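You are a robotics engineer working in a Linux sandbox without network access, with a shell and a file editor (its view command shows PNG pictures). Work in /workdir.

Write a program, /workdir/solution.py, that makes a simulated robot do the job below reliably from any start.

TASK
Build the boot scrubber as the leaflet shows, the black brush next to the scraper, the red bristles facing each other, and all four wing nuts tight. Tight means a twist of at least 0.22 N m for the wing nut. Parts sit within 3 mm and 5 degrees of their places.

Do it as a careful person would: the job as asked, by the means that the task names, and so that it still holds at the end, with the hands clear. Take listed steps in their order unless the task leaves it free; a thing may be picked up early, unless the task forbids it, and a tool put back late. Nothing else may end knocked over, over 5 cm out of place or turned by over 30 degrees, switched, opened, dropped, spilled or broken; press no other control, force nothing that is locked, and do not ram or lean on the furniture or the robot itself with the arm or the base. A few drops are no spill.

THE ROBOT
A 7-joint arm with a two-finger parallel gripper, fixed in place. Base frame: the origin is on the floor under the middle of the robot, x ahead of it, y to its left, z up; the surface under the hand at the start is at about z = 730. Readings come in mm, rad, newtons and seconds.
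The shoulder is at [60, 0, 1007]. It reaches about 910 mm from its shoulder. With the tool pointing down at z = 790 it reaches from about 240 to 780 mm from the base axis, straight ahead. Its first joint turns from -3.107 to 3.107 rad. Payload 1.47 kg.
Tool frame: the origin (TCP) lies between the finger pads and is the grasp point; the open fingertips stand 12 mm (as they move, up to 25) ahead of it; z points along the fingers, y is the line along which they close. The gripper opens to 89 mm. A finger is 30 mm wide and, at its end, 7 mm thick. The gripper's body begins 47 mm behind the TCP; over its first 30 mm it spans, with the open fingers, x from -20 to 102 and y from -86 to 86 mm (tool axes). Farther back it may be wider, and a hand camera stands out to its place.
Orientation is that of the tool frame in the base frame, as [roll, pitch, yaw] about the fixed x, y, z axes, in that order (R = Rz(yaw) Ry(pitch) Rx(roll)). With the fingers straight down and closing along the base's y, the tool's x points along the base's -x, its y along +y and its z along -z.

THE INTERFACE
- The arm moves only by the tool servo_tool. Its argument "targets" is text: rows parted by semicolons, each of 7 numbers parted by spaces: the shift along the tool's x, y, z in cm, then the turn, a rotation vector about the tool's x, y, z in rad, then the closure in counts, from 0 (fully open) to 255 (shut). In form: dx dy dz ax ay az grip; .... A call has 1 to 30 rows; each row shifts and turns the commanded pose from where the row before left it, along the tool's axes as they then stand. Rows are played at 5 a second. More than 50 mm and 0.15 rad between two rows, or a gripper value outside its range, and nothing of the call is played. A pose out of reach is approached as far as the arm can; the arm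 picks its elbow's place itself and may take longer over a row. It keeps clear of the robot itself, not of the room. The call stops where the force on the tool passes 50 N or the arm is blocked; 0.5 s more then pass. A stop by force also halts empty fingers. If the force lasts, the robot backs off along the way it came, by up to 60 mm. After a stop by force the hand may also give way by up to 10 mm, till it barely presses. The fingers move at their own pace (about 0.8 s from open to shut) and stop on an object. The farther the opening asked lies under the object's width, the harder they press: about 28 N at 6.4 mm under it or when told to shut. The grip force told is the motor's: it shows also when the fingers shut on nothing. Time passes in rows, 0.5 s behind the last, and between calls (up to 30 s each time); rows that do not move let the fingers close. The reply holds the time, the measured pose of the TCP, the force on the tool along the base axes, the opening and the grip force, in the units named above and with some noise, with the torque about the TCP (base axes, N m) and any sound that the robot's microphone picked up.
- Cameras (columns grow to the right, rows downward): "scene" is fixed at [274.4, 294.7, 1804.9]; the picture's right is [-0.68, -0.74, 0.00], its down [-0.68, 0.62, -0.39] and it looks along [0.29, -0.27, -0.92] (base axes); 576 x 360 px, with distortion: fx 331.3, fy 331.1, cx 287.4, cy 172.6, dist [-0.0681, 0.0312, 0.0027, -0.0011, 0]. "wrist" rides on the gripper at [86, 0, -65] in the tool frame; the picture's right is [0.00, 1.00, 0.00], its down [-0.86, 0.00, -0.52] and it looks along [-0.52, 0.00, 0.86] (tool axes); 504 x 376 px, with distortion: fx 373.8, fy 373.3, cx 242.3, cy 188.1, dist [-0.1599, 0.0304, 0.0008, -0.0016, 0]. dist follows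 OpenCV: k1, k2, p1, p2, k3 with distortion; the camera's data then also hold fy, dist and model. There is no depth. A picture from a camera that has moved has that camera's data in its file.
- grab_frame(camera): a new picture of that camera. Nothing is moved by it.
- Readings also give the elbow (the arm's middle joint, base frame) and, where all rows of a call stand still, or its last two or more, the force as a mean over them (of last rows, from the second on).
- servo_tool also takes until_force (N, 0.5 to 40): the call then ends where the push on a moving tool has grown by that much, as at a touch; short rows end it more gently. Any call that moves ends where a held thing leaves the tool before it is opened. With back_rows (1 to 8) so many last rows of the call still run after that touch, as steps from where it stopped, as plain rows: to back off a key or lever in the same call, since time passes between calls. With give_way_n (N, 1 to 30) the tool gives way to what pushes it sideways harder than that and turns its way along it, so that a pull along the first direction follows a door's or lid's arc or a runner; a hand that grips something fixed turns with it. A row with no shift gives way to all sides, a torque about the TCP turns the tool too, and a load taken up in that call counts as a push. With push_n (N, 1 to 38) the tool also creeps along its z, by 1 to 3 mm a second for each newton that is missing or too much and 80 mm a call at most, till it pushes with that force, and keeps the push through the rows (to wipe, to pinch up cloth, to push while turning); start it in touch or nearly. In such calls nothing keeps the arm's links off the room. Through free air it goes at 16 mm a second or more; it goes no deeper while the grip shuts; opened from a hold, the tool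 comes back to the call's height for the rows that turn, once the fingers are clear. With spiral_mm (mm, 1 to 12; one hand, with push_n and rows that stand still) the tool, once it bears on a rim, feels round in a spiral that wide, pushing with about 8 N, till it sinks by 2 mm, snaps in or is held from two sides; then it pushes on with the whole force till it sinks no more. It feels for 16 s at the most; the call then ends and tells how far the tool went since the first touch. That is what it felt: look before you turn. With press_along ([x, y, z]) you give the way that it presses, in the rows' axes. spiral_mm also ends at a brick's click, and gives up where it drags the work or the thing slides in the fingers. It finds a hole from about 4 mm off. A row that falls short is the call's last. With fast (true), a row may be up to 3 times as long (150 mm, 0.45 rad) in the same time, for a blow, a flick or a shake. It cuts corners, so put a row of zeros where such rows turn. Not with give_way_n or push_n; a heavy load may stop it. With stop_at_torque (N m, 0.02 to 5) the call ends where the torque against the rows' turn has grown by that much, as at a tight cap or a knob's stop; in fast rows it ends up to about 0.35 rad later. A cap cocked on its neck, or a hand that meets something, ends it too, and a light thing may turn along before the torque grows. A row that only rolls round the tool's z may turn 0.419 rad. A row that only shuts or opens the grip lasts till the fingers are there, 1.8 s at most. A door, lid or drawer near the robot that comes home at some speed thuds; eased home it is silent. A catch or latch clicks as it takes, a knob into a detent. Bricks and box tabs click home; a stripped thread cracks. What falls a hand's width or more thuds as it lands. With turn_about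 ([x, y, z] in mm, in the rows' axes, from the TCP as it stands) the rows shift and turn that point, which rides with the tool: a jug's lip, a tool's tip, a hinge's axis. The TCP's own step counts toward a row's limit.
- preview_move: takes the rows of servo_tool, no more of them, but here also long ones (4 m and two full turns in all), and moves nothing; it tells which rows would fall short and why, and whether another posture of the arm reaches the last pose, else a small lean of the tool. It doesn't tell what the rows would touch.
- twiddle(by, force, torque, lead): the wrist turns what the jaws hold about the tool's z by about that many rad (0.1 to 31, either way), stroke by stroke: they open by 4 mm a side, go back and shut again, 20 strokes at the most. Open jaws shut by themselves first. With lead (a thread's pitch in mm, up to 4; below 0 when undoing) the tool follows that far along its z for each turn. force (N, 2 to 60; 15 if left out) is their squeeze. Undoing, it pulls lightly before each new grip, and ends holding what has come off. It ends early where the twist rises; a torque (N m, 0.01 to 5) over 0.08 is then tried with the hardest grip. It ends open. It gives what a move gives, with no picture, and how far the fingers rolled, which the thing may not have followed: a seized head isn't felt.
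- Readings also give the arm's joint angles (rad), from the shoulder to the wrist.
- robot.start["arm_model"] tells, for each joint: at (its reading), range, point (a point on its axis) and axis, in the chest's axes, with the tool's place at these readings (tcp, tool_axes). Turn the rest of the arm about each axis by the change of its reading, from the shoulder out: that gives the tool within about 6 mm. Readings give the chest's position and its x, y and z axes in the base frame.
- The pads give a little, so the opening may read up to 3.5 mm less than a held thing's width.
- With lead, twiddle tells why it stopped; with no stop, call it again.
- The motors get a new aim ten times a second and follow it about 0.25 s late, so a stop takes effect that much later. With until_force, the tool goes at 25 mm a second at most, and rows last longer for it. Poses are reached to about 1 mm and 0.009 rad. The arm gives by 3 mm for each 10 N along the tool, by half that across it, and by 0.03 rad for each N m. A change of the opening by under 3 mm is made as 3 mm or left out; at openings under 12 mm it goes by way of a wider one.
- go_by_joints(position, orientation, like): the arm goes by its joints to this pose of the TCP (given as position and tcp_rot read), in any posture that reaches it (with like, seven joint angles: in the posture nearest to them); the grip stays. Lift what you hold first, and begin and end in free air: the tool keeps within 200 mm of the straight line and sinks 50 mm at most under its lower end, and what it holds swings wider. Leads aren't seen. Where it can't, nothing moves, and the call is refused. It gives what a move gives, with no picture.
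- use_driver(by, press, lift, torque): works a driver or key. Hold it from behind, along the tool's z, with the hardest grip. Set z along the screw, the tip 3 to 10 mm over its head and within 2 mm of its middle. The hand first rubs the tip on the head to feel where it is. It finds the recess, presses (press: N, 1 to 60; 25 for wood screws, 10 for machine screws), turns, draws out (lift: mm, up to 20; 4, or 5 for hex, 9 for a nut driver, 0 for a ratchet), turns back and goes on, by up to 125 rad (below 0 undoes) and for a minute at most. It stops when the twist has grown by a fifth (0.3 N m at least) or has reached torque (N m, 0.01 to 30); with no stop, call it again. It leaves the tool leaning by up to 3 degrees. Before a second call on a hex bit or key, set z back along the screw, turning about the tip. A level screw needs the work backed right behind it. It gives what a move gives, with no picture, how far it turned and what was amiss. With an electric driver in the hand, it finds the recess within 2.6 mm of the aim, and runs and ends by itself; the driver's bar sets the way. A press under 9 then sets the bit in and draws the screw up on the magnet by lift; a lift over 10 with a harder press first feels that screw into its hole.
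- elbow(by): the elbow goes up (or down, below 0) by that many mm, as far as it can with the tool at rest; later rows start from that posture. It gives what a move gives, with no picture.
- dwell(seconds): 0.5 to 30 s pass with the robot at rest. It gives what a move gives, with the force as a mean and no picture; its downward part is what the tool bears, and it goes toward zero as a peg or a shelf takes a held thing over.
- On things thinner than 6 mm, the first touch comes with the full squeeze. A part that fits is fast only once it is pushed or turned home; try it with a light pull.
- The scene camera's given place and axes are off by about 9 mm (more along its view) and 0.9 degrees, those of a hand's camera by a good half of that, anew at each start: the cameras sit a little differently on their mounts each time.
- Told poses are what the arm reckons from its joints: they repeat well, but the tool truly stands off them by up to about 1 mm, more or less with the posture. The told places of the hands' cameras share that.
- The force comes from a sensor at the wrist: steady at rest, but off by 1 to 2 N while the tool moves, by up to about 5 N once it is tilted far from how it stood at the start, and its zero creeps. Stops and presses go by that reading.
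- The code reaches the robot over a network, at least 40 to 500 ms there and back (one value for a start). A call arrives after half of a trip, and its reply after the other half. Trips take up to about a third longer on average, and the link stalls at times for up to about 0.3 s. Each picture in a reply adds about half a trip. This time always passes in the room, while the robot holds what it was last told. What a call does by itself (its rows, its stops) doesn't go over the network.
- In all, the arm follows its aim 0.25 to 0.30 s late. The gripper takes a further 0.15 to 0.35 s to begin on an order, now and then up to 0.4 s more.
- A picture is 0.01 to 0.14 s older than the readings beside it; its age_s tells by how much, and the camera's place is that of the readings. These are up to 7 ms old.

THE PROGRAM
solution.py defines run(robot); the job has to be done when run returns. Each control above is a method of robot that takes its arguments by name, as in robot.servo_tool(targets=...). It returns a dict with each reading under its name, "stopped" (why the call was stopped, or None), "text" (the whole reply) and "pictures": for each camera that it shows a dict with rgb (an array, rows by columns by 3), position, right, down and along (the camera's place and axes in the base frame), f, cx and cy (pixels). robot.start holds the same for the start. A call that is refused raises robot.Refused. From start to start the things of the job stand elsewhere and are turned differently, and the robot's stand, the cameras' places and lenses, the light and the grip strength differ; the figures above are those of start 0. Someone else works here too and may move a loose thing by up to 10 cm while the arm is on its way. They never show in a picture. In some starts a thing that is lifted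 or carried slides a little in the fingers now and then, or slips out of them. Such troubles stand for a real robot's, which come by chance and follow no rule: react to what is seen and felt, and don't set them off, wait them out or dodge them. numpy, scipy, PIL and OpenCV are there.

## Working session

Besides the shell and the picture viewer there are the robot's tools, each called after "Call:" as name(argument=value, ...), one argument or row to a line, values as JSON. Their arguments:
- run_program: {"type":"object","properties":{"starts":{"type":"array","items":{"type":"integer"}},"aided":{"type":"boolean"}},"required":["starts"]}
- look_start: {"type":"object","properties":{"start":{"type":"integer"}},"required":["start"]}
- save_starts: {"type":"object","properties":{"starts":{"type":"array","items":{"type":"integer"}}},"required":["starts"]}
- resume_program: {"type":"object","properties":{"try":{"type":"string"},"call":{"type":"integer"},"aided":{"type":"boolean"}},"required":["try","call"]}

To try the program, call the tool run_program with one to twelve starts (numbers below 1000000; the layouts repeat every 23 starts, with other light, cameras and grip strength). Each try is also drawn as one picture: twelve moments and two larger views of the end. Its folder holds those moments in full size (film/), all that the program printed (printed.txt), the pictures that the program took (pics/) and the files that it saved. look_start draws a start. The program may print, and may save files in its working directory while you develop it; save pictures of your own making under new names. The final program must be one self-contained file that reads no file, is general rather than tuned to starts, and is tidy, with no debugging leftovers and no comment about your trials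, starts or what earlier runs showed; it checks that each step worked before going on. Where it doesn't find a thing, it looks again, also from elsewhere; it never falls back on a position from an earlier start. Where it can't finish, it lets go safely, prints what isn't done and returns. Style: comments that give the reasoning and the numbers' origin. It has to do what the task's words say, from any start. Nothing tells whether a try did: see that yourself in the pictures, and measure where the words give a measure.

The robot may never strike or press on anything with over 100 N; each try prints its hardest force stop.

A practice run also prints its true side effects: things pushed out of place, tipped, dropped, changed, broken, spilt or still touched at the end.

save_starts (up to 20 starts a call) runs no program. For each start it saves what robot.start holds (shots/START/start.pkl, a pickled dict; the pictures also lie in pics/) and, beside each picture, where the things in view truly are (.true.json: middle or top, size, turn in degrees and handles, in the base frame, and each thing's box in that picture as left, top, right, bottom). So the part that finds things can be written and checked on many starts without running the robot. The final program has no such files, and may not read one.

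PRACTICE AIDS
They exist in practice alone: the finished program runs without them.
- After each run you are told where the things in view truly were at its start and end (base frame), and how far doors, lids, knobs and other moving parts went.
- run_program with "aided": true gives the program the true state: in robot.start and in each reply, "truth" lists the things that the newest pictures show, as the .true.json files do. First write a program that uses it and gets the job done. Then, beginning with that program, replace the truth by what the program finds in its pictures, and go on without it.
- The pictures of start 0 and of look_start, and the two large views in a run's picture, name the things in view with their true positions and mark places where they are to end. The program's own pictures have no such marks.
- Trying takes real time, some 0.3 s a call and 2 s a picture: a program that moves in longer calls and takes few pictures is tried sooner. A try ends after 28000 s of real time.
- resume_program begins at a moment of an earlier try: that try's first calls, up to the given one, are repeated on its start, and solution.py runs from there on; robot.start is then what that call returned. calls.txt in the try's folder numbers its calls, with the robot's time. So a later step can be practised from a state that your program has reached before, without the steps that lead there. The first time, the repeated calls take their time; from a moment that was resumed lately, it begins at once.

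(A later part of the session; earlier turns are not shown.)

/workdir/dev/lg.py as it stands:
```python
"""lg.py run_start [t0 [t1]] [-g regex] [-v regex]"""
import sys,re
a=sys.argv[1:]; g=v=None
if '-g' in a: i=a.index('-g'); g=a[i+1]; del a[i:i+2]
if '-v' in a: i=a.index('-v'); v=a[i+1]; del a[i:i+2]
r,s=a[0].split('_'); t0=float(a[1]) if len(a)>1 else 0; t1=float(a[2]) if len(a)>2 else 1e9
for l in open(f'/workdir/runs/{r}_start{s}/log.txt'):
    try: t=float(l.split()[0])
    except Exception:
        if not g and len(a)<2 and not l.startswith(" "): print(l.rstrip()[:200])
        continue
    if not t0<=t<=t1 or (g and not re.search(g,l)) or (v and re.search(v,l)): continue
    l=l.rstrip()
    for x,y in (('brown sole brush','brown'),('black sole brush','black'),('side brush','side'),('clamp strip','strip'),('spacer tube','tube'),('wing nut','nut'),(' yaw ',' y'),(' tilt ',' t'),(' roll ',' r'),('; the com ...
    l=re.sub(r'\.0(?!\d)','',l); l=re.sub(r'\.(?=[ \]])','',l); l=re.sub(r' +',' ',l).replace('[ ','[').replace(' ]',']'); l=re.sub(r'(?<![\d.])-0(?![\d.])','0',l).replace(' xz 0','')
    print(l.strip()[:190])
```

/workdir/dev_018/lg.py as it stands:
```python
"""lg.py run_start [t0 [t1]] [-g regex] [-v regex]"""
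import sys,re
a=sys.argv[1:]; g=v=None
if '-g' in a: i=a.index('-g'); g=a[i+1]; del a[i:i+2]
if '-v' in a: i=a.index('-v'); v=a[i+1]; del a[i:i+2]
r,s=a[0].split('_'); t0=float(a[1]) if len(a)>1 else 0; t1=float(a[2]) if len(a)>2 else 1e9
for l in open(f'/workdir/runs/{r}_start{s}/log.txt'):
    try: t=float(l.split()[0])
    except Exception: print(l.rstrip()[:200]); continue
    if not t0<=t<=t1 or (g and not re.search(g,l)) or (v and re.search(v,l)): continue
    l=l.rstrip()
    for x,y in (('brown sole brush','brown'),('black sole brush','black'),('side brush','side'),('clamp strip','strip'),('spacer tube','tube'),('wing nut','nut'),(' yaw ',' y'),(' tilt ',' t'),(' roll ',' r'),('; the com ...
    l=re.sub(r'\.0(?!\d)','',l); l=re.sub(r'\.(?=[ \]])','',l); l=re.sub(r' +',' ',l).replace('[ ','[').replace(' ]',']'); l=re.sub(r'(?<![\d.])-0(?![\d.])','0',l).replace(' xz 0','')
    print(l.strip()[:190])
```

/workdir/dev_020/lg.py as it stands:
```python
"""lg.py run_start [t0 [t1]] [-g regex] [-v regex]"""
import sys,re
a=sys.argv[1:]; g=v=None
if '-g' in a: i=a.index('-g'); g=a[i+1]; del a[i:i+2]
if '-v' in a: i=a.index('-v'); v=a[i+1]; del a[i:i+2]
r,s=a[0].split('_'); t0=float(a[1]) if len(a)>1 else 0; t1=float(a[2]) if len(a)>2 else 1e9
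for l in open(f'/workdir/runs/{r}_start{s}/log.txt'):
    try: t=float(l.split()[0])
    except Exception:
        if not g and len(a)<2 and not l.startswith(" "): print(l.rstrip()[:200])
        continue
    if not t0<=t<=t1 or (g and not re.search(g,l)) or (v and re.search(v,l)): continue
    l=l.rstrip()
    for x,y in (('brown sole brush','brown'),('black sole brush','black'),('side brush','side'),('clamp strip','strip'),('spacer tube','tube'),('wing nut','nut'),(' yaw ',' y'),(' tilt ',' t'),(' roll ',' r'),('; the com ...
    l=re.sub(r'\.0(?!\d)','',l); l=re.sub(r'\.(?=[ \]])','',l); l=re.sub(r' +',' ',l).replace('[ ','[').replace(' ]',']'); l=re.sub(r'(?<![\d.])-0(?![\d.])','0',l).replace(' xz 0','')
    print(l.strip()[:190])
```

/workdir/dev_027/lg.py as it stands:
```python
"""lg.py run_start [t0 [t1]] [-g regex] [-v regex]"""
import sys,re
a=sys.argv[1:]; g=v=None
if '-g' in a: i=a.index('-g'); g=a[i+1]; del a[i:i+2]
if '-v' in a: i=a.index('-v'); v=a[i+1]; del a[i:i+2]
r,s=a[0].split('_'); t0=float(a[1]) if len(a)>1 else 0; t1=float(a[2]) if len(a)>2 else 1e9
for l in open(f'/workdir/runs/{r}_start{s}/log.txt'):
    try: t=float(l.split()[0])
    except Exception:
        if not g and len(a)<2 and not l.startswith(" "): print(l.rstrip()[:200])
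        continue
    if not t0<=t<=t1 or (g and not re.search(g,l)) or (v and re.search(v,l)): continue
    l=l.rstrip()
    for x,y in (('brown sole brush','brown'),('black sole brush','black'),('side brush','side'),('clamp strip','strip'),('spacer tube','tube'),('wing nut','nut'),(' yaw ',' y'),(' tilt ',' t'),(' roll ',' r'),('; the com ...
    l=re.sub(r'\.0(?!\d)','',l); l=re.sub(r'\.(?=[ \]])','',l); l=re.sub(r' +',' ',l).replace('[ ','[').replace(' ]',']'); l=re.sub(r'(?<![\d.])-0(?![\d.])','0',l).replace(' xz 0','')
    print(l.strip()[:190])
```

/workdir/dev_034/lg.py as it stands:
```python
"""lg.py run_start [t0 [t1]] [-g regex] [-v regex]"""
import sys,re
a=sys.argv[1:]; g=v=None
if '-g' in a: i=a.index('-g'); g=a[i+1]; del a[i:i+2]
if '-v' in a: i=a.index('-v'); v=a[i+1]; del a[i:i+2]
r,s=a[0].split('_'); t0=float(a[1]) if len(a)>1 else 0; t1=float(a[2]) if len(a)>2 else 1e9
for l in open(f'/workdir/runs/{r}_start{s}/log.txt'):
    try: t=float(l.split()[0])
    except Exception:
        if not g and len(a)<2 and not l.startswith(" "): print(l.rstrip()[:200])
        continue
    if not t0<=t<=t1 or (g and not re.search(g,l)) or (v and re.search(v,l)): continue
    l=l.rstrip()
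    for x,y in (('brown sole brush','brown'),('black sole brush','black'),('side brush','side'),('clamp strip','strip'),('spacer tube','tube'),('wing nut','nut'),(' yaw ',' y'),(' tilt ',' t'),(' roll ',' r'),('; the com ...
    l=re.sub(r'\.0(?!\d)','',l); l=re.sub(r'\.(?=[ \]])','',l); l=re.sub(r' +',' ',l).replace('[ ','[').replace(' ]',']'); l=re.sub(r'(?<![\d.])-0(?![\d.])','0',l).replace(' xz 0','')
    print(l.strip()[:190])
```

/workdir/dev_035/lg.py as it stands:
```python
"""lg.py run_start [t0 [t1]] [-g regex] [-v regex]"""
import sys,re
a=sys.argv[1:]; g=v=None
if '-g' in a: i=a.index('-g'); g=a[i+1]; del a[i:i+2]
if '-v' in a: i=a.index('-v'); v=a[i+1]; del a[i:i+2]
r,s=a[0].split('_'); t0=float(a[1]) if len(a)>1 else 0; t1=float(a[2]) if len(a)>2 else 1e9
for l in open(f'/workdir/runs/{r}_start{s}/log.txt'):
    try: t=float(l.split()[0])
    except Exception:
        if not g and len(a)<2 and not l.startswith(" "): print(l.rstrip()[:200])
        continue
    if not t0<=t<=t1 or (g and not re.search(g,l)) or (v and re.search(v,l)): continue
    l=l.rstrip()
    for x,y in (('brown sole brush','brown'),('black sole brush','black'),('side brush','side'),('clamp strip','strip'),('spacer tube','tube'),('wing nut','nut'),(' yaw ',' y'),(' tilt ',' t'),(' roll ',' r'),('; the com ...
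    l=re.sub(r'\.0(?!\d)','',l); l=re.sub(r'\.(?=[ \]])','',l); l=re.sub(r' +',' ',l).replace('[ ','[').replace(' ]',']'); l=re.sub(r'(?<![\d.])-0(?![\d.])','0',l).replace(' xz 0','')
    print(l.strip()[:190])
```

Call:
run_program(
  starts=[1012,1013,1014,1015,1016,1017,1018,1019,1020,1021,1022,1023],
  aided=false,
)

```text
start 1012: the program ran to its end; ended at 1377 s after 629 calls; force stops 0; side effects: none; picture: runs/037_start1012/film.png
truly, at the start (base frame, mm): black sole brush middle [802.0, -286.0, 760.0], turned 32.0 degrees; brown sole brush middle [706.0, -309.0, 760.0], turned -90.0 degrees; brown sole brush middle [634.0, -309.0, 760.0], turned -90.0 degrees; mud scraper middle [573.0, -309.0, 766.0], turned -90.0 degrees; side brush middle [698.0, 338.0, 758.0], turned -90.0 degrees; clamp strip middle [698.0, 163.0, 751.0], turned -90.0 degrees; side brush middle [698.0, 246.0, 758.0], turned -90.0 degrees; clamp strip middle [698.0, -181.0, 751.0], turned -90.0 degrees; spacer tube middle [552.0, 324.0, 759.0], turned -169.0 degrees; spacer tube middle [533.0, 290.0, 759.0], turned -90.0 degrees; spacer tube middle [524.0, 27.0, 759.0], turned -95.0 degrees; spacer tube middle [571.0, 246.0, 759.0], turned -4.0 degrees; wing nut middle [432.0, -208.0, 738.0], turned 16.0 degrees; wing nut middle [483.0, -239.0, 739.0], turned 168.0 degrees; wing nut middle [449.0, -323.0, 738.0], turned 27.0 degrees; wing nut middle [467.0, -380.0, 738.0], turned -81.0 degrees
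truly, at the end (base frame, mm): black sole brush middle [624.0, -8.0, 767.0], turned 90.0 degrees; brown sole brush middle [747.0, -9.0, 767.0], turned -90.0 degrees; brown sole brush middle [686.0, -8.0, 767.0], turned 90.0 degrees; mud scraper middle [575.0, -9.0, 773.0], turned -90.0 degrees; side brush middle [686.0, -88.0, 801.0], turned 90.0 degrees; clamp strip middle [686.0, 84.0, 819.0], turned -90.0 degrees; side brush middle [686.0, 70.0, 801.0], turned -90.0 degrees; clamp strip middle [686.0, -101.0, 819.0], turned -90.0 degrees; spacer tube middle [753.0, -101.0, 766.0], turned 146.0 degrees; spacer tube middle [617.0, -101.0, 766.0], turned -117.0 degrees; spacer tube middle [617.0, 83.0, 766.0], turned -53.0 degrees; spacer tube middle [753.0, 83.0, 766.0], turned -28.0 degrees; wing nut middle [617.0, -101.0, 831.0], turned -57.0 degrees; wing nut middle [617.0, 83.0, 831.0], turned 153.0 degrees; wing nut middle [753.0, 83.0, 831.0], turned 139.0 degrees; wing nut middle [753.0, -101.0, 831.0], turned -55.0 degrees
The boot scrubber is built, and its four wing nuts are tight.

start 1013: the program ran to its end; ended at 1267 s after 608 calls; force stops 0; side effects: none; picture: runs/037_start1013/film.png
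truly, at the start (base frame, mm): black sole brush middle [778.0, -359.0, 760.0], turned -90.0 degrees; brown sole brush middle [706.0, -359.0, 760.0], turned -90.0 degrees; brown sole brush middle [634.0, -359.0, 760.0], turned -90.0 degrees; mud scraper middle [573.0, -359.0, 766.0], turned -90.0 degrees; side brush middle [698.0, 288.0, 758.0], turned -90.0 degrees; clamp strip middle [698.0, 113.0, 751.0], turned -90.0 degrees; side brush middle [726.0, 206.0, 758.0], turned -90.0 degrees; clamp strip middle [698.0, -231.0, 751.0], turned -90.0 degrees; spacer tube middle [592.0, 359.0, 739.0], turned -7.0 degrees; spacer tube middle [459.0, 306.0, 739.0], turned -80.0 degrees; spacer tube middle [576.0, 223.0, 759.0], turned -116.0 degrees; spacer tube middle [465.0, 173.0, 748.0], turned -105.0 degrees; wing nut middle [477.0, -111.0, 738.0], turned -40.0 degrees; wing nut middle [445.0, -269.0, 738.0], turned -138.0 degrees; wing nut middle [454.0, -341.0, 738.0], turned 82.0 degrees; wing nut middle [500.0, -421.0, 749.0], turned -41.0 degrees
truly, at the end (base frame, mm): black sole brush middle [623.0, -59.0, 767.0], turned 90.0 degrees; brown sole brush middle [747.0, -58.0, 767.0], turned -90.0 degrees; brown sole brush middle [685.0, -58.0, 767.0], turned -90.0 degrees; mud scraper middle [575.0, -59.0, 773.0], turned -90.0 degrees; side brush middle [685.0, -137.0, 801.0], turned 90.0 degrees; clamp strip middle [685.0, 33.0, 819.0], turned -90.0 degrees; side brush middle [685.0, 19.0, 801.0], turned -90.0 degrees; clamp strip middle [685.0, -151.0, 819.0], turned -90.0 degrees; spacer tube middle [752.0, -151.0, 766.0], turned -101.0 degrees; spacer tube middle [617.0, -151.0, 766.0], turned -143.0 degrees; spacer tube middle [752.0, 33.0, 766.0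], turned -148.0 degrees; spacer tube middle [617.0, 33.0, 766.0], turned -128.0 degrees; wing nut middle [617.0, 33.0, 831.0], turned 143.0 degrees; wing nut middle [617.0, -151.0, 831.0], turned 124.0 degrees; wing nut middle [753.0, 33.0, 831.0], turned -41.0 degrees; wing nut middle [753.0, -151.0, 831.0], turned 126.0 degrees
The boot scrubber is built, and its four wing nuts are tight.

start 1014: the program ran to its end; ended at 1424 s after 672 calls; force stops 0; side effects: none; picture: runs/037_start1014/film.png
truly, at the start (base frame, mm): black sole brush middle [778.0, -259.0, 760.0], turned -90.0 degrees; brown sole brush middle [706.0, -259.0, 760.0], turned -90.0 degrees; brown sole brush middle [634.0, -259.0, 760.0], turned -90.0 degrees; mud scraper middle [573.0, -259.0, 766.0], turned -90.0 degrees; side brush middle [698.0, 388.0, 758.0], turned -90.0 degrees; clamp strip middle [698.0, 213.0, 751.0], turned -90.0 degrees; side brush middle [698.0, 296.0, 758.0], turned -90.0 degrees; clamp strip middle [698.0, -131.0, 751.0], turned -90.0 degrees; spacer tube middle [467.0, 333.0, 739.0], turned -95.0 degrees; spacer tube middle [591.0, 459.0, 739.0], turned 179.0 degrees; spacer tube middle [462.0, 293.0, 739.0], turned 94.0 degrees; spacer tube middle [544.0, 258.0, 759.0], turned 21.0 degrees; wing nut middle [525.0, -17.0, 749.0], turned -166.0 degrees; wing nut middle [438.0, -101.0, 738.0], turned -131.0 degrees; wing nut middle [499.0, -254.0, 749.0], turned 33.0 degrees; wing nut middle [503.0, -316.0, 749.0], turned -144.0 degrees
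truly, at the end (base frame, mm): black sole brush middle [624.0, 41.0, 767.0], turned -90.0 degrees; brown sole brush middle [748.0, 41.0, 767.0], turned 90.0 degrees; brown sole brush middle [686.0, 41.0, 767.0], turned 90.0 degrees; mud scraper middle [575.0, 41.0, 773.0], turned -90.0 degrees; side brush middle [686.0, -38.0, 801.0], turned 90.0 degrees; clamp strip middle [686.0, 133.0, 819.0], turned -90.0 degrees; side brush middle [686.0, 120.0, 801.0], turned -90.0 degrees; clamp strip middle [686.0, -50.0, 819.0], turned -90.0 degrees; spacer tube middle [753.0, 134.0, 766.0], turned -93.0 degrees; spacer tube middle [754.0, -50.0, 766.0], turned -130.0 degrees; spacer tube middle [618.0, -51.0, 766.0], turned 179.0 degrees; spacer tube middle [618.0, 133.0, 766.0], turned 8.0 degrees; wing nut middle [617.0, 133.0, 831.0], turned 156.0 degrees; wing nut middle [617.0, -51.0, 831.0], turned 136.0 degrees; wing nut middle [753.0, -51.0, 831.0], turned -38.0 degrees; wing nut middle [753.0, 133.0, 831.0], turned 153.0 degrees
The boot scrubber is built, and its four wing nuts are tight.

start 1015: the program ran to its end; ended at 1326 s after 559 calls; force stops 0; side effects: none; picture: runs/037_start1015/film.png
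truly, at the start (base frame, mm): black sole brush middle [778.0, -409.0, 760.0], turned -90.0 degrees; brown sole brush middle [706.0, -409.0, 760.0], turned -90.0 degrees; brown sole brush middle [634.0, -409.0, 760.0], turned -90.0 degrees; mud scraper middle [573.0, -409.0, 766.0], turned -90.0 degrees; side brush middle [698.0, 238.0, 758.0], turned -90.0 degrees; clamp strip middle [698.0, 63.0, 751.0], turned -90.0 degrees; side brush middle [698.0, 146.0, 758.0], turned -90.0 degrees; clamp strip middle [698.0, -281.0, 751.0], turned -90.0 degrees; spacer tube middle [499.0, 268.0, 759.0], turned 24.0 degrees; spacer tube middle [465.0, 236.0, 739.0], turned -97.0 degrees; spacer tube middle [444.0, 124.0, 748.0], turned 2.0 degrees; spacer tube middle [435.0, -45.0, 748.0], turned -12.0 degrees; wing nut middle [456.0, -370.0, 738.0], turned 111.0 degrees; wing nut middle [538.0, -385.0, 749.0], turned 65.0 degrees; wing nut middle [425.0, -422.0, 738.0], turned -27.0 degrees; wing nut middle [518.0, -468.0, 751.0], turned -90.0 degrees
truly, at the end (base frame, mm): black sole brush middle [623.0, -108.0, 767.0], turned -90.0 degrees; brown sole brush middle [747.0, -109.0, 767.0], turned -90.0 degrees; brown sole brush middle [685.0, -108.0, 767.0], turned -90.0 degrees; mud scraper middle [575.0, -108.0, 773.0], turned -90.0 degrees; side brush middle [686.0, -187.0, 801.0], turned 90.0 degrees; clamp strip middle [686.0, -16.0, 819.0], turned 90.0 degrees; side brush middle [686.0, -31.0, 801.0], turned -90.0 degrees; clamp strip middle [685.0, -201.0, 819.0], turned -90.0 degrees; spacer tube middle [753.0, -17.0, 766.0], turned -11.0 degrees; spacer tube middle [752.0, -201.0, 766.0], turned 150.0 degrees; spacer tube middle [617.0, -17.0, 766.0],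 turned -16.0 degrees; spacer tube middle [617.0, -201.0, 766.0], turned -34.0 degrees; wing nut middle [617.0, -17.0, 831.0], turned 136.0 degrees; wing nut middle [753.0, -201.0, 831.0], turned 123.0 degrees; wing nut middle [753.0, -17.0, 831.0], turned -38.0 degrees; wing nut middle [617.0, -201.0, 831.0], turned -58.0 degrees
The boot scrubber is built, and its four wing nuts are tight.

start 1016: the program ran to its end; ended at 1443 s after 734 calls; force stops 0; side effects: none; picture: runs/037_start1016/film.png
truly, at the start (base frame, mm): black sole brush middle [778.0, -409.0, 760.0], turned -90.0 degrees; brown sole brush middle [717.0, -386.0, 760.0], turned 96.0 degrees; brown sole brush middle [634.0, -409.0, 760.0], turned -90.0 degrees; mud scraper middle [573.0, -409.0, 766.0], turned -90.0 degrees; side brush middle [698.0, 238.0, 758.0], turned -90.0 degrees; clamp strip middle [698.0, 63.0, 751.0], turned -90.0 degrees; side brush middle [698.0, 146.0, 758.0], turned -90.0 degrees; clamp strip middle [698.0, -281.0, 751.0], turned -90.0 degrees; spacer tube middle [461.0, 194.0, 739.0], turned 85.0 degrees; spacer tube middle [553.0, 309.0, 739.0], turned -179.0 degrees; spacer tube middle [504.0, 14.0, 759.0], turned 167.0 degrees; spacer tube middle [454.0, 13.0, 748.0], turned 78.0 degrees; wing nut middle [460.0, -162.0, 738.0], turned 134.0 degrees; wing nut middle [499.0, -323.0, 749.0], turned 175.0 degrees; wing nut middle [488.0, -377.0, 741.0], turned 83.0 degrees; wing nut middle [496.0, -458.0, 749.0], turned 127.0 degrees
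truly, at the end (base frame, mm): black sole brush middle [623.0, -109.0, 767.0], turned -90.0 degrees; brown sole brush middle [685.0, -109.0, 767.0], turned 90.0 degrees; brown sole brush middle [747.0, -108.0, 767.0], turned -90.0 degrees; mud scraper middle [575.0, -108.0, 773.0], turned -90.0 degrees; side brush middle [686.0, -187.0, 801.0], turned 90.0 degrees; clamp strip middle [686.0, -16.0, 819.0], turned 89.0 degrees; side brush middle [686.0, -30.0, 801.0], turned -90.0 degrees; clamp strip middle [685.0, -200.0, 819.0], turned -90.0 degrees; spacer tube middle [618.0, -200.0, 766.0], turned 49.0 degrees; spacer tube middle [752.0, -200.0, 766.0], turned 14.0 degrees; spacer tube middle [753.0, -17.0, 766.0], turned 158.0 degrees; spacer tube middle [616.0, -16.0, 766.0], turned 70.0 degrees; wing nut middle [617.0, -17.0, 831.0], turned -37.0 degrees; wing nut middle [753.0, -200.0, 831.0], turned -55.0 degrees; wing nut middle [617.0, -201.0, 831.0], turned -55.0 degrees; wing nut middle [753.0, -16.0, 831.0], turned 141.0 degrees
The boot scrubber is built, and its four wing nuts are tight.

start 1017: the program ran to its end; ended at 1372 s after 638 calls; force stops 0; side effects: none; picture: runs/037_start1017/film.png
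truly, at the start (base frame, mm): black sole brush middle [789.0, -338.0, 760.0], turned -118.0 degrees; brown sole brush middle [706.0, -359.0, 760.0], turned -90.0 degrees; brown sole brush middle [634.0, -359.0, 760.0], turned -90.0 degrees; mud scraper middle [573.0, -359.0, 766.0], turned -90.0 degrees; side brush middle [698.0, 288.0, 758.0], turned -90.0 degrees; clamp strip middle [698.0, 113.0, 751.0], turned -90.0 degrees; side brush middle [698.0, 196.0, 758.0], turned -90.0 degrees; clamp strip middle [698.0, -231.0, 751.0], turned -90.0 degrees; spacer tube middle [578.0, 257.0, 759.0], turned 92.0 degrees; spacer tube middle [533.0, 240.0, 759.0], turned -90.0 degrees; spacer tube middle [434.0, 104.0, 748.0], turned 15.0 degrees; spacer tube middle [498.0, 7.0, 759.0], turned -155.0 degrees; wing nut middle [522.0, -134.0, 749.0], turned -180.0 degrees; wing nut middle [474.0, -234.0, 737.0], turned -117.0 degrees; wing nut middle [528.0, -376.0, 749.0], turned -121.0 degrees; wing nut middle [442.0, -401.0, 738.0], turned -67.0 degrees
truly, at the end (base frame, mm): black sole brush middle [623.0, -59.0, 767.0], turned -90.0 degrees; brown sole brush middle [685.0, -59.0, 767.0], turned -90.0 degrees; brown sole brush middle [747.0, -59.0, 767.0], turned -90.0 degrees; mud scraper middle [575.0, -59.0, 773.0], turned -90.0 degrees; side brush middle [686.0, -137.0, 801.0], turned 90.0 degrees; clamp strip middle [685.0, 32.0, 819.0], turned -90.0 degrees; side brush middle [686.0, 19.0, 801.0], turned -90.0 degrees; clamp strip middle [686.0, -152.0, 819.0], turned -90.0 degrees; spacer tube middle [752.0, -151.0, 766.0], turned 55.0 degrees; spacer tube middle [753.0, 33.0, 766.0], turned -109.0 degrees; spacer tube middle [617.0, 33.0, 766.0],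 turned 0.0 degrees; spacer tube middle [617.0, -151.0, 766.0], turned -176.0 degrees; wing nut middle [617.0, 33.0, 831.0], turned 136.0 degrees; wing nut middle [617.0, -151.0, 831.0], turned 120.0 degrees; wing nut middle [753.0, -151.0, 831.0], turned 123.0 degrees; wing nut middle [753.0, 33.0, 831.0], turned 137.0 degrees
The boot scrubber is built, and its four wing nuts are tight.

start 1018: the program ran to its end; ended at 1314 s after 609 calls; force stops 0; side effects: none; picture: runs/037_start1018/film.png
truly, at the start (base frame, mm): black sole brush middle [779.0, -393.0, 760.0], turned -87.0 degrees; brown sole brush middle [706.0, -359.0, 760.0], turned -90.0 degrees; brown sole brush middle [634.0, -359.0, 760.0], turned -90.0 degrees; mud scraper middle [573.0, -359.0, 766.0], turned -90.0 degrees; side brush middle [698.0, 288.0, 758.0], turned -90.0 degrees; clamp strip middle [698.0, 113.0, 751.0], turned -90.0 degrees; side brush middle [698.0, 196.0, 758.0], turned -90.0 degrees; clamp strip middle [698.0, -231.0, 751.0], turned -90.0 degrees; spacer tube middle [546.0, 257.0, 759.0], turned -147.0 degrees; spacer tube middle [466.0, 264.0, 739.0], turned 75.0 degrees; spacer tube middle [483.0, -14.0, 748.0], turned 45.0 degrees; spacer tube middle [456.0, 85.0, 748.0], turned 48.0 degrees; wing nut middle [472.0, -199.0, 738.0], turned -180.0 degrees; wing nut middle [458.0, -316.0, 738.0], turned 80.0 degrees; wing nut middle [466.0, -359.0, 738.0], turned 1.0 degrees; wing nut middle [518.0, -418.0, 751.0], turned -90.0 degrees
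truly, at the end (base frame, mm): black sole brush middle [624.0, -59.0, 767.0], turned -90.0 degrees; brown sole brush middle [748.0, -59.0, 767.0], turned -90.0 degrees; brown sole brush middle [686.0, -59.0, 767.0], turned -90.0 degrees; mud scraper middle [575.0, -58.0, 773.0], turned -90.0 degrees; side brush middle [686.0, -138.0, 801.0], turned 90.0 degrees; clamp strip middle [686.0, 33.0, 819.0], turned -90.0 degrees; side brush middle [686.0, 19.0, 801.0], turned -90.0 degrees; clamp strip middle [686.0, -152.0, 819.0], turned -90.0 degrees; spacer tube middle [753.0, 33.0, 766.0], turned -167.0 degrees; spacer tube middle [753.0, -151.0, 766.0], turned -50.0 degrees; spacer tube middle [617.0, -151.0, 766.0], turned 33.0 degrees; spacer tube middle [617.0, 33.0, 766.0], turned 31.0 degrees; wing nut middle [617.0, 33.0, 831.0], turned 142.0 degrees; wing nut middle [753.0, 33.0, 831.0], turned 141.0 degrees; wing nut middle [753.0, -151.0, 831.0], turned 127.0 degrees; wing nut middle [617.0, -151.0, 831.0], turned -57.0 degrees
The boot scrubber is built, and its four wing nuts are tight.

start 1019: the program ran to its end; ended at 2457 s after 837 calls; force stops 0; side effects: none; picture: runs/037_start1019/film.png
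truly, at the start (base frame, mm): black sole brush middle [820.0, -226.0, 759.0], turned 134.0 degrees; brown sole brush middle [706.0, -259.0, 760.0], turned -90.0 degrees; brown sole brush middle [634.0, -259.0, 760.0], turned -90.0 degrees; mud scraper middle [573.0, -259.0, 766.0], turned -90.0 degrees; side brush middle [698.0, 388.0, 758.0], turned -90.0 degrees; clamp strip middle [698.0, 213.0, 751.0], turned -90.0 degrees; side brush middle [698.0, 296.0, 758.0], turned -90.0 degrees; clamp strip middle [698.0, -131.0, 751.0], turned -90.0 degrees; spacer tube middle [562.0, 462.0, 739.0], turned 6.0 degrees; spacer tube middle [578.0, 337.0, 759.0], turned 58.0 degrees; spacer tube middle [443.0, 261.0, 748.0], turned 3.0 degrees; spacer tube middle [494.0, 324.0, 759.0], turned 109.0 degrees; wing nut middle [424.0, -123.0, 738.0], turned 158.0 degrees; wing nut middle [477.0, -143.0, 738.0], turned -100.0 degrees; wing nut middle [460.0, -233.0, 738.0], turned 150.0 degrees; wing nut middle [465.0, -293.0, 738.0], turned -154.0 degrees
truly, at the end (base frame, mm): black sole brush middle [623.0, 41.0, 767.0], turned -90.0 degrees; brown sole brush middle [747.0, 41.0, 767.0], turned 90.0 degrees; brown sole brush middle [685.0, 41.0, 767.0], turned 90.0 degrees; mud scraper middle [575.0, 43.0, 788.0], turned -90.0 degrees; side brush middle [698.0, 388.0, 758.0], turned -90.0 degrees; clamp strip middle [698.0, 213.0, 751.0], turned -90.0 degrees; side brush middle [698.0, 296.0, 758.0], turned -90.0 degrees; clamp strip middle [698.0, -131.0, 751.0], turned -90.0 degrees; spacer tube middle [562.0, 462.0, 739.0], turned 6.0 degrees; spacer tube middle [578.0, 337.0, 759.0], turned 58.0 degrees; spacer tube middle [443.0, 261.0, 748.0], turned 3.0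 degrees; spacer tube middle [494.0, 324.0, 759.0], turned 109.0 degrees; wing nut middle [424.0, -123.0, 738.0], turned 158.0 degrees; wing nut middle [477.0, -143.0, 738.0], turned -100.0 degrees; wing nut middle [460.0, -233.0, 738.0], turned 150.0 degrees; wing nut middle [465.0, -293.0, 738.0], turned -154.0 degrees
Not finished: a scraper could not be built in. Not built in: 1 x scraper, 4 x spacer tube, 2 x side brush, 2 x clamp strip, 4 x wing nut.

start 1020: the program ran to its end; ended at 1712 s after 712 calls; force stops 0; side effects: none; picture: runs/037_start1020/film.png
truly, at the start (base frame, mm): black sole brush middle [831.0, -184.0, 755.0], turned -93.0 degrees; brown sole brush middle [706.0, -159.0, 760.0], turned -90.0 degrees; brown sole brush middle [634.0, -159.0, 760.0], turned -90.0 degrees; mud scraper middle [573.0, -159.0, 766.0], turned -90.0 degrees; side brush middle [698.0, 488.0, 758.0], turned -90.0 degrees; clamp strip middle [698.0, 313.0, 751.0], turned -90.0 degrees; side brush middle [659.0, 398.0, 758.0], turned -101.0 degrees; clamp strip middle [698.0, -31.0, 751.0], turned -90.0 degrees; spacer tube middle [574.0, 471.0, 759.0], turned 12.0 degrees; spacer tube middle [468.0, 500.0, 739.0], turned 100.0 degrees; spacer tube middle [466.0, 232.0, 739.0], turned 92.0 degrees; spacer tube middle [494.0, 300.0, 759.0], turned 146.0 degrees; wing nut middle [473.0, 3.0, 738.0], turned 120.0 degrees; wing nut middle [544.0, -48.0, 749.0], turned -20.0 degrees; wing nut middle [484.0, -165.0, 740.0], turned -81.0 degrees; wing nut middle [475.0, -212.0, 738.0], turned -14.0 degrees
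truly, at the end (base frame, mm): black sole brush middle [623.0, 142.0, 767.0], turned -90.0 degrees; brown sole brush middle [747.0, 141.0, 767.0], turned 90.0 degrees; brown sole brush middle [685.0, 142.0, 767.0], turned 90.0 degrees; mud scraper middle [575.0, 142.0, 773.0], turned -90.0 degrees; side brush middle [686.0, 63.0, 801.0], turned 90.0 degrees; clamp strip middle [686.0, 234.0, 819.0], turned -90.0 degrees; side brush middle [685.0, 220.0, 801.0], turned -90.0 degrees; clamp strip middle [686.0, 50.0, 819.0], turned -90.0 degrees; spacer tube middle [617.0, 50.0, 766.0], turned -47.0 degrees; spacer tube middle [753.0, 49.0, 766.0], turned 139.0 degrees; wing nut middle [617.0, 49.0, 831.0], turned -43.0 degrees; wing nut middle [753.0, 233.0, 831.0], turned 127.0 degrees; wing nut middle [753.0, 49.0, 831.0], turned -42.0 degrees; wing nut middle [617.0, 233.0, 831.0], turned 166.0 degrees; scrubber base middle [673.0, 141.0, 788.0], turned -90.0 degrees; boot scrubber job board middle [653.0, 141.0, 742.0], turned -90.0 degrees
The boot scrubber is built, and its four wing nuts are tight.

start 1021: the program ran to its end; ended at 1251 s after 598 calls; force stops 0; side effects: none; picture: runs/037_start1021/film.png
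truly, at the start (base frame, mm): black sole brush middle [799.0, -347.0, 760.0], turned 53.0 degrees; brown sole brush middle [706.0, -309.0, 760.0], turned -90.0 degrees; brown sole brush middle [634.0, -309.0, 760.0], turned -90.0 degrees; mud scraper middle [573.0, -309.0, 766.0], turned -90.0 degrees; side brush middle [698.0, 338.0, 758.0], turned -90.0 degrees; clamp strip middle [698.0, 163.0, 751.0], turned -90.0 degrees; side brush middle [698.0, 246.0, 758.0], turned -90.0 degrees; clamp strip middle [698.0, -181.0, 751.0], turned -90.0 degrees; spacer tube middle [511.0, 332.0, 759.0], turned 81.0 degrees; spacer tube middle [573.0, 410.0, 739.0], turned 169.0 degrees; spacer tube middle [460.0, 258.0, 748.0], turned -136.0 degrees; spacer tube middle [459.0, 127.0, 748.0], turned -85.0 degrees; wing nut middle [434.0, -181.0, 738.0], turned -173.0 degrees; wing nut middle [470.0, -266.0, 738.0], turned 124.0 degrees; wing nut middle [433.0, -337.0, 738.0], turned -35.0 degrees; wing nut middle [518.0, -368.0, 751.0], turned -90.0 degrees
truly, at the end (base frame, mm): black sole brush middle [623.0, -8.0, 767.0], turned -90.0 degrees; brown sole brush middle [747.0, -8.0, 767.0], turned -90.0 degrees; brown sole brush middle [685.0, -8.0, 767.0], turned 90.0 degrees; mud scraper middle [574.0, -8.0, 773.0], turned -90.0 degrees; side brush middle [685.0, -87.0, 801.0], turned 90.0 degrees; clamp strip middle [685.0, 84.0, 819.0], turned -90.0 degrees; side brush middle [685.0, 70.0, 801.0], turned -90.0 degrees; clamp strip middle [685.0, -101.0, 819.0], turned -90.0 degrees; spacer tube middle [752.0, 84.0, 766.0], turned 55.0 degrees; spacer tube middle [752.0, -100.0, 766.0], turned 156.0 degrees; spacer tube middle [617.0, -101.0, 766.0], turned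 -172.0 degrees; spacer tube middle [616.0, 84.0, 766.0], turned -90.0 degrees; wing nut middle [617.0, 84.0, 831.0], turned 158.0 degrees; wing nut middle [753.0, 83.0, 831.0], turned 142.0 degrees; wing nut middle [753.0, -101.0, 831.0], turned -147.0 degrees; wing nut middle [617.0, -100.0, 831.0], turned -55.0 degrees
The boot scrubber is built, and its four wing nuts are tight.

start 1022: the program ran to its end; ended at 1333 s after 604 calls; force stops 0; side effects: none; picture: runs/037_start1022/film.png
truly, at the start (base frame, mm): black sole brush middle [790.0, -349.0, 760.0], turned 64.0 degrees; brown sole brush middle [706.0, -359.0, 760.0], turned -90.0 degrees; brown sole brush middle [634.0, -359.0, 760.0], turned -90.0 degrees; mud scraper middle [573.0, -359.0, 766.0], turned -90.0 degrees; side brush middle [718.0, 304.0, 758.0], turned 90.0 degrees; clamp strip middle [698.0, 113.0, 751.0], turned -90.0 degrees; side brush middle [698.0, 196.0, 758.0], turned -90.0 degrees; clamp strip middle [698.0, -231.0, 751.0], turned -90.0 degrees; spacer tube middle [503.0, 284.0, 759.0], turned 157.0 degrees; spacer tube middle [550.0, 249.0, 759.0], turned 173.0 degrees; spacer tube middle [457.0, -23.0, 748.0], turned 108.0 degrees; spacer tube middle [429.0, 181.0, 748.0], turned 152.0 degrees; wing nut middle [508.0, -166.0, 749.0], turned 17.0 degrees; wing nut middle [449.0, -267.0, 738.0], turned 115.0 degrees; wing nut middle [509.0, -322.0, 749.0], turned -140.0 degrees; wing nut middle [430.0, -387.0, 738.0], turned 5.0 degrees
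truly, at the end (base frame, mm): black sole brush middle [624.0, -58.0, 767.0], turned 90.0 degrees; brown sole brush middle [748.0, -58.0, 767.0], turned 90.0 degrees; brown sole brush middle [685.0, -58.0, 767.0], turned -90.0 degrees; mud scraper middle [575.0, -58.0, 773.0], turned -90.0 degrees; side brush middle [686.0, -137.0, 801.0], turned 90.0 degrees; clamp strip middle [685.0, 33.0, 820.0], turned -91.0 degrees; side brush middle [686.0, 21.0, 801.0], turned -90.0 degrees; clamp strip middle [685.0, -151.0, 819.0], turned -90.0 degrees; spacer tube middle [617.0, -150.0, 766.0], turned 107.0 degrees; spacer tube middle [754.0, -150.0, 766.0], turned 132.0 degrees; spacer tube middle [617.0, 34.0, 766.0], turned 116.0 degrees; spacer tube middle [753.0, 34.0, 766.0], turned 127.0 degrees; wing nut middle [617.0, 33.0, 831.0], turned 171.0 degrees; wing nut middle [617.0, -151.0, 831.0], turned 124.0 degrees; wing nut middle [753.0, -151.0, 831.0], turned 154.0 degrees; wing nut middle [753.0, 33.0, 832.0], turned -87.0 degrees
The boot scrubber is built, and its four wing nuts are tight.

start 1023: the program ran to its end; ended at 1294 s after 584 calls; force stops 0; side effects: none; picture: runs/037_start1023/film.png
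truly, at the start (base frame, mm): black sole brush middle [778.0, -309.0, 760.0], turned -90.0 degrees; brown sole brush middle [706.0, -309.0, 760.0], turned -90.0 degrees; brown sole brush middle [634.0, -309.0, 760.0], turned -90.0 degrees; mud scraper middle [573.0, -309.0, 766.0], turned -90.0 degrees; side brush middle [698.0, 338.0, 758.0], turned -90.0 degrees; clamp strip middle [698.0, 163.0, 751.0], turned -90.0 degrees; side brush middle [698.0, 246.0, 758.0], turned -90.0 degrees; clamp strip middle [698.0, -181.0, 751.0], turned -90.0 degrees; spacer tube middle [484.0, 408.0, 739.0], turned -177.0 degrees; spacer tube middle [533.0, 290.0, 759.0], turned -90.0 degrees; spacer tube middle [521.0, 25.0, 759.0], turned 79.0 degrees; spacer tube middle [432.0, 275.0, 748.0], turned -19.0 degrees; wing nut middle [497.0, -135.0, 749.0], turned -39.0 degrees; wing nut middle [434.0, -172.0, 738.0], turned 76.0 degrees; wing nut middle [454.0, -266.0, 738.0], turned -95.0 degrees; wing nut middle [431.0, -367.0, 738.0], turned 129.0 degrees
truly, at the end (base frame, mm): black sole brush middle [623.0, -8.0, 767.0], turned -90.0 degrees; brown sole brush middle [747.0, -8.0, 767.0], turned -90.0 degrees; brown sole brush middle [685.0, -8.0, 767.0], turned 90.0 degrees; mud scraper middle [575.0, -9.0, 773.0], turned -90.0 degrees; side brush middle [686.0, -87.0, 801.0], turned 90.0 degrees; clamp strip middle [686.0, 84.0, 819.0], turned -90.0 degrees; side brush middle [686.0, 70.0, 801.0], turned -90.0 degrees; clamp strip middle [686.0, -101.0, 819.0], turned -90.0 degrees; spacer tube middle [753.0, -101.0, 766.0], turned 46.0 degrees; spacer tube middle [753.0, 83.0, 766.0], turned -110.0 degrees; spacer tube middle [617.0, -101.0, 766.0], turned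 64.0 degrees; spacer tube middle [617.0, 83.0, 766.0], turned -35.0 degrees; wing nut middle [617.0, 83.0, 831.0], turned -25.0 degrees; wing nut middle [617.0, -101.0, 831.0], turned 121.0 degrees; wing nut middle [753.0, -101.0, 831.0], turned -160.0 degrees; wing nut middle [753.0, 83.0, 831.0], turned 139.0 degrees
The boot scrubber is built, and its four wing nuts are tight.
```

```bash
cd /workdir/dev; python3 lg.py 037_1019 | awk '/fetch scraper/{f=1} f' | head -70 | cut -c1-190
```

```text
384.3 fetch scraper [574.4 -259.6 765] y90 t0 call 190
389.3 seen 45 scraper [573.8 -257.6 764.2] y90 t0 [0.98 0.98]
389.3 plan final y90 t10 r0 w 4 22 cost 10 -> [576.7 39.4 747.9] y90 t10 r0
394.6 grip 3.9 off [-0.6 0.7 -0.3] f [-0.3 0 0.2]
398.7 in hand 46 [0 0 0] [134 0.51] w 3.9 scraper [576.6 39.9 884.4] y90 t0
404.9 touch at -0.75 f [-0.1 0.3 -1.8] t [-7 -2 -1]
407.4 astray [0.8 0.8 2.7] [-0.1 2 2.2] 9 {'until_force': 7} False
407.4 firmer -6.25 f [-0.1 2 2.2]
409.2 lowered [0.7 -0.1 12.9] drop -0.03 f [-1.3 0 1.1] stopped
415.3 pressed 0 18.93 f [-0.1 0 0.8]
415.3 TROUBLE it does not sit in its place
428.9 base checked 0.8 [-0.2 0.2 0 0 0 0]
428.9 fetch scraper [577.2 39.4 784.3] y90 t0 call 216
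438.5 ways up 0.86 [0.86 0.51]
438.5 seen 51 scraper [575 40.1 771.3] y89 t0 [0.86 0.83]
443.5 ways up 0.65 [0.65 0.28]
443.5 seen 52 scraper [575 40.9 771.3] y89 t0 [0.65 0.53]
443.5 plan final y-91 t0 r0 w 4 22 cost 0 -> [576.7 39.4 747.9] y90 t0 r0
449.6 astray [2.1 0.5 1.5] [2.8 -0.4 -0.1] 1 {} False
449.6 grip 3.9 off [-0.6 -2.1 -1.5] f [2.8 -0.4 -0.1]
455.9 in hand 53 DOUBT [0 0 0] [136 0.03 0.36] w 3.9 scraper [575.7 41.6 884] y-90 t0
464.3 lowered [0.3 0.1 2.4] drop 0 f [-0.3 -0.1 -1.9]
468.6 astray [0.7 -0.5 2.9] [-0.5 0.1 3] 2 {} False
470.1 astray [1.4 -0.2 3] [-0.7 -0.6 1] 12 {'until_force': 10} True
470.1 pressed 0 18.61 f [-0.7 -0.6 1]
470.1 TROUBLE it does not sit in its place
483.4 base checked 0.82 [-0.2 0.2 0 0 0 0]
483.4 fetch scraper [576.9 39.5 773.8] y-90 t0 call 244
488.7 ways up 0.53 [0.53 0.49]
488.7 seen 58 scraper [576.9 38.4 771.3] y-89 t0 [0.53 0.81]
495.5 ways up 0.71 [0.72 0.6]
495.5 seen 59 scraper [577.1 46 779.8] y-90 t13 xz -13 [0.72 0.61]
501.9 ways up 0.5 [0.48 0.54]
501.9 seen 60 scraper [576.3 48.6 783.9] y-91 t8 xz -7 [0.5 0.48]
501.9 ways up 0.38 [0.4 np.float64(0.5)]
509.4 plan final y89 t7 r-4 w 4 22 cost 0 -> [576.7 39.4 747.9] y90 t0 r0
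513.8 grip 4.3 off [-0.1 0.8 0.4] f [1.8 0.2 0.2]
516.6 in hand 61 [6.4 -0.7 12.6] [134 0.36 0.8] w 3.9 scraper [575.8 42.2 883.7] y-90 t12 xz -12
516.6 TROUBLE it would not go in
520.9 in hand 62 [-0.2 0.1 0] [140 0.76] w 3.9 scraper [575.4 50 892] y-91 t8 xz -7
524.4 put down dz 13.67 True
538 base checked 0.81 [-0.2 0.1 0 0 0 0]
660 found scraper [576.9 40.9 785.4] y90 t14 xz -14 0.62
660 fetch scraper [576.9 40.9 785.4] y90 t14 xz -14 call 313
669.5 ways up 0.6 [0.6 np.float64(0.39)]
669.5 seen 85 scraper [576.7 45.3 771.2] y90 t0 [0.6 0.6]
674.1 ways up 0.6 [0.58 0.49]
674.1 seen 86 scraper [576.6 45.6 771.3] y90 t0 [0.6 0.6]
674.1 plan final y-90 t10 r0 w 4 22 cost 10 -> [576.7 39.4 747.9] y90 t10 r0
680.3 grip 3.9 off [1.2 -0.1 0.4] f [0.9 0.3 0]
687 in hand 87 DOUBT [0 0 0] [130 0.12 0.47] w 3.9 scraper [576.3 40.9 903.5] y-90 t0
695.5 lowered [0.2 -0.2 1.5] drop 0 f [0 0.1 -1.5]
701.2 pressed 0 13.18 f [-0.3 0.6 1]
701.2 TROUBLE it does not sit in its place
714.8 base checked 0.8 [-0.5 0.3 0 0 0 0]
714.8 fetch scraper [576.7 39.3 772.9] y-90 t0 call 341
724.5 ways up 0.78 [0.78 0.53]
724.5 seen 92 scraper [576.1 38.1 771.3] y-89 t0 [0.78 0.84]
733 ways up 0.69 [0.69 0.52]
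733 seen 93 scraper [576.5 40.4 776.3] y-90 t10 xz -10 [0.69 0.59]
739 ways up 0.54 [0.55 0.49]
739 seen 94 scraper [576.1 44.8 786] y-90 t13 xz -13 [0.55 0.5]
739 ways up 0.38 [0.38 0.52]
748.3 ways up 0.37 [0.38 0.37]
748.3 not confirmed 95 scraper/270 [580.9 48.1 774.4] y-90 t34 [0.38 0.59]
748.3 TROUBLE it is not where it was
759.3 found strip [702 -136.9 742.2] y1 t0 0.93
971.2 found scraper [576.8 38.2 771.3] y90 t0 0.55
971.2 fetch scraper [576.8 38.2 771.3] y90 t0 call 423
979.7 ways up 0.49 [0.49 np.float64(0.57)]
```

```bash
cd /workdir/dev; for r in ../runs/037_start*; do n=$(basename $r | sed 's/_start/_/'); [ $n = 037_1019 ] && continue; python3 lg.py $n | awk -v n=$n '/fetch /{f=$3} /TROUBLE|SOUND|NOT TIGHT|base has moved|shove|too high/{print n, f, $0}' | cut -c1-130; done
```

```text
037_1012 nut 1126.8 SOUND ['heard: thud']
037_1012 nut 1129.4 TROUBLE a move was stopped (the held thing left the tool)
037_1014 tube 402.1 TROUBLE it is not where it was
037_1014 nut 863.8 TROUBLE a move was stopped (row 7: the held thing left the tool)
037_1015 nut 1099.4 TROUBLE the fingers closed to 15.3 mm
037_1016 brown 47.8 TROUBLE it is not where it was
037_1016 brown 66.8 shove y-89 t0 r0 [606.4 -336.4 766.3] [0.9 -54 0]
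037_1016 black 185.5 SOUND ['heard: thud']
037_1016 black 186.8 TROUBLE a move was stopped (row 3: the held thing left the tool)
037_1016 nut 800.6 SOUND ['heard: thud']
037_1016 nut 802.6 TROUBLE a move was stopped (row 5: the held thing left the tool)
037_1016 nut 1001 SOUND ['heard: thud']
037_1016 nut 1005.7 TROUBLE a move was stopped (the held thing left the tool)
037_1016 nut 1030.4 TROUBLE a move was stopped (row 6: the held thing left the tool)
037_1016 nut 1038.9 TROUBLE it is not where it was
037_1017 brown 59.9 TROUBLE it is not where it was
037_1017 nut 1143.5 TROUBLE it would not go in
037_1018 black 161.2 TROUBLE it is not where it was
037_1020 black 152.4 shove y-2 t40 r0 [777.8 -226.7 773.1] [88.9 -3.9 0]
037_1020 strip 683.4 TROUBLE the hand cannot get at it
037_1022 brown 94.1 TROUBLE it is not where it was
```

```bash
cd /workdir/dev; cat see.py; python3 see.py -s 1.0 -c 3 037_1019:45 037_1019:46 037_1019:48 037_1019:49 037_1019:51 037_1019:52; grep -n "^19[0-9] \|^20[0-9] " ../runs/037_start1019/trace.txt | cut -c1-250
```

```text
"""see.py [-s scale] run:n,n ..."""
from dv import *
import sys
a=sys.argv[1:]; sc=1; nc=3; raw=False
while a[0].startswith('-'):
    if a[0]=='-s': sc=float(a[1]); a=a[2:]
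    elif a[0]=='-c': nc=int(a[1]); a=a[2:]
    elif a[0]=='-r': raw=True; a=a[1:]
ims=[]
for x in a:
    run,ns=x.split(':')
    run=glob.glob(f'/workdir/runs/{run.split("_")[0]}_start{run.split("_")[1]}')[0].split('/')[-1]
    for n in ns.split(','):
        v=lv(run,int(n)); ims.append(lab(draw(v,[] if raw else v.parts,sc),x.split(':')[0]+':'+n))
sheet(ims,min(nc,len(ims)))
146:190 384.3 servo_tool 11 {'until_force': 10} [622.3, 35.9, 812.2] f [-0.7, -0.2, 0.4] t [0.01, -0.06, -0.01] w 0.0 17.4 q [-0.02, 0.5, 0.04, 1.84, 0.21, 0.82, -1.71] stopped in row 10: the force on the tool changed by as much as was ask []
147:191 386.3 servo_tool 3 {} [621.7, 35.7, 887.0] f [-0.1, 0.1, -0.5] t [0.0, -0.02, -0.01] w 21.8 0.1 q [-0.03, 0.39, 0.04, 1.78, 0.19, 0.99, -1.67]  []
148:192 388.0 go_by_joints  {} [571.2, -261.4, 887.6] f [-0.3, -0.3, 0.0] t [0.05, -0.04, -0.01] w 21.8 0.0 q [-0.53, 0.49, 0.0, 1.6, 0.16, 1.14, -2.18]  []
149:193 389.3 servo_tool 3 {} [571.5, -260.6, 830.1] f [-0.5, 0.1, -0.1] t [-0.01, -0.09, -0.01] w 21.8 0.0 q [-0.53, 0.56, 0.01, 1.66, 0.17, 1.02, -2.19]  []
150:195 393.0 servo_tool 8 {'until_force': 6} [572.1, -259.9, 791.6] f [-0.5, -0.1, 0.0] t [0.02, -0.09, -0.01] w 21.8 0.0 q [-0.53, 0.62, 0.02, 1.68, 0.18, 0.93, -2.21]  []
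151:196 394.6 servo_tool 1 {} [572.2, -259.9, 791.9] f [-0.3, 0.0, 0.2] t [0.01, -0.12, -0.04] w 3.9 21.7 q [-0.53, 0.62, 0.02, 1.68, 0.18, 0.93, -2.21]  []
152:197 396.4 servo_tool 5 {} [571.9, -258.9, 912.0] f [-0.1, 0.1, -2.5] t [-0.01, -0.02, -0.01] w 3.9 21.2 q [-0.54, 0.46, 0.02, 1.57, 0.15, 1.2, -2.16]  []
153:198 398.7 go_by_joints  {} [574.9, 35.8, 912.3] f [-0.6, 0.0, -2.2] t [0.02, -0.09, -0.01] w 3.9 21.4 q [-0.02, 0.21, 0.03, 1.95, 0.2, 0.99, -1.68]  []
154:200 401.2 servo_tool 3 {} [574.7, 36.9, 844.7] f [-0.9, 0.2, -1.9] t [-0.02, -0.14, -0.02] w 3.9 21.0 q [-0.02, 0.31, 0.04, 2.03, 0.22, 0.82, -1.71]  []
155:201 402.6 servo_tool 3 {'until_force': 5} [574.4, 36.3, 832.0] f [-0.5, 0.4, -1.4] t [-0.06, -0.08, -0.01] w 3.9 21.4 q [-0.03, 0.33, 0.04, 2.04, 0.22, 0.79, -1.72]  []
156:202 404.9 servo_tool 10 {'until_force': 3} [574.7, 35.8, 828.3] f [-0.1, 0.3, -1.8] t [-0.07, -0.02, -0.01] w 3.9 21.3 q [-0.02, 0.34, 0.04, 2.04, 0.22, 0.78, -1.72] stopped in row 8: the force on the tool changed by as much as was aske []
157:203 407.4 servo_tool 9 {'until_force': 7} [575.3, 37.2, 822.8] f [-0.1, 2.0, 2.2] t [-0.21, -0.08, 0.01] w 3.9 21.0 q [-0.02, 0.35, 0.04, 2.04, 0.22, 0.77, -1.72]  []
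158:204 409.2 servo_tool 5 {'until_force': 14} [575.2, 36.3, 812.0] f [-1.3, 0.0, 1.1] t [0.06, -0.09, -0.04] w 3.9 21.4 q [-0.03, 0.37, 0.05, 2.04, 0.23, 0.75, -1.74] stopped in row 5: the force on the tool changed by as much as was aske []
159:205 410.5 servo_tool 1 {} [574.4, 35.7, 812.2] f [-0.6, 0.2, 0.2] t [-0.03, -0.1, -0.01] w 12.9 0.0 q [-0.03, 0.37, 0.05, 2.04, 0.23, 0.75, -1.74]  []
160:206 411.6 servo_tool 2 {} [574.8, 35.8, 848.5] f [-0.5, 0.3, -0.2] t [-0.03, -0.07, -0.02] w 12.9 0.1 q [-0.03, 0.3, 0.04, 2.02, 0.22, 0.83, -1.71]  []
161:207 413.1 servo_tool 2 {} [574.8, 34.2, 843.1] f [-0.3, -0.1, 0.5] t [0.01, -0.06, -0.01] w 0.0 18.4 q [-0.04, 0.31, 0.04, 2.02, 0.22, 0.82, -1.72]  []
162:208 415.3 servo_tool 16 {'until_force': 10} [575.6, 34.4, 836.6] f [-0.1, 0.0, 0.8] t [0.01, -0.02, 0.0] w 0.0 16.8 q [-0.04, 0.32, 0.05, 2.03, 0.22, 0.8, -1.72] stopped in row 8: the force on the tool changed by as much as was aske []
163:209 416.6 servo_tool 1 {} [574.4, 34.1, 836.5] f [-0.5, 0.0, 0.4] t [-0.01, -0.08, -0.01] w 10.1 0.1 q [-0.04, 0.32, 0.05, 2.04, 0.22, 0.79, -1.72]  []
```

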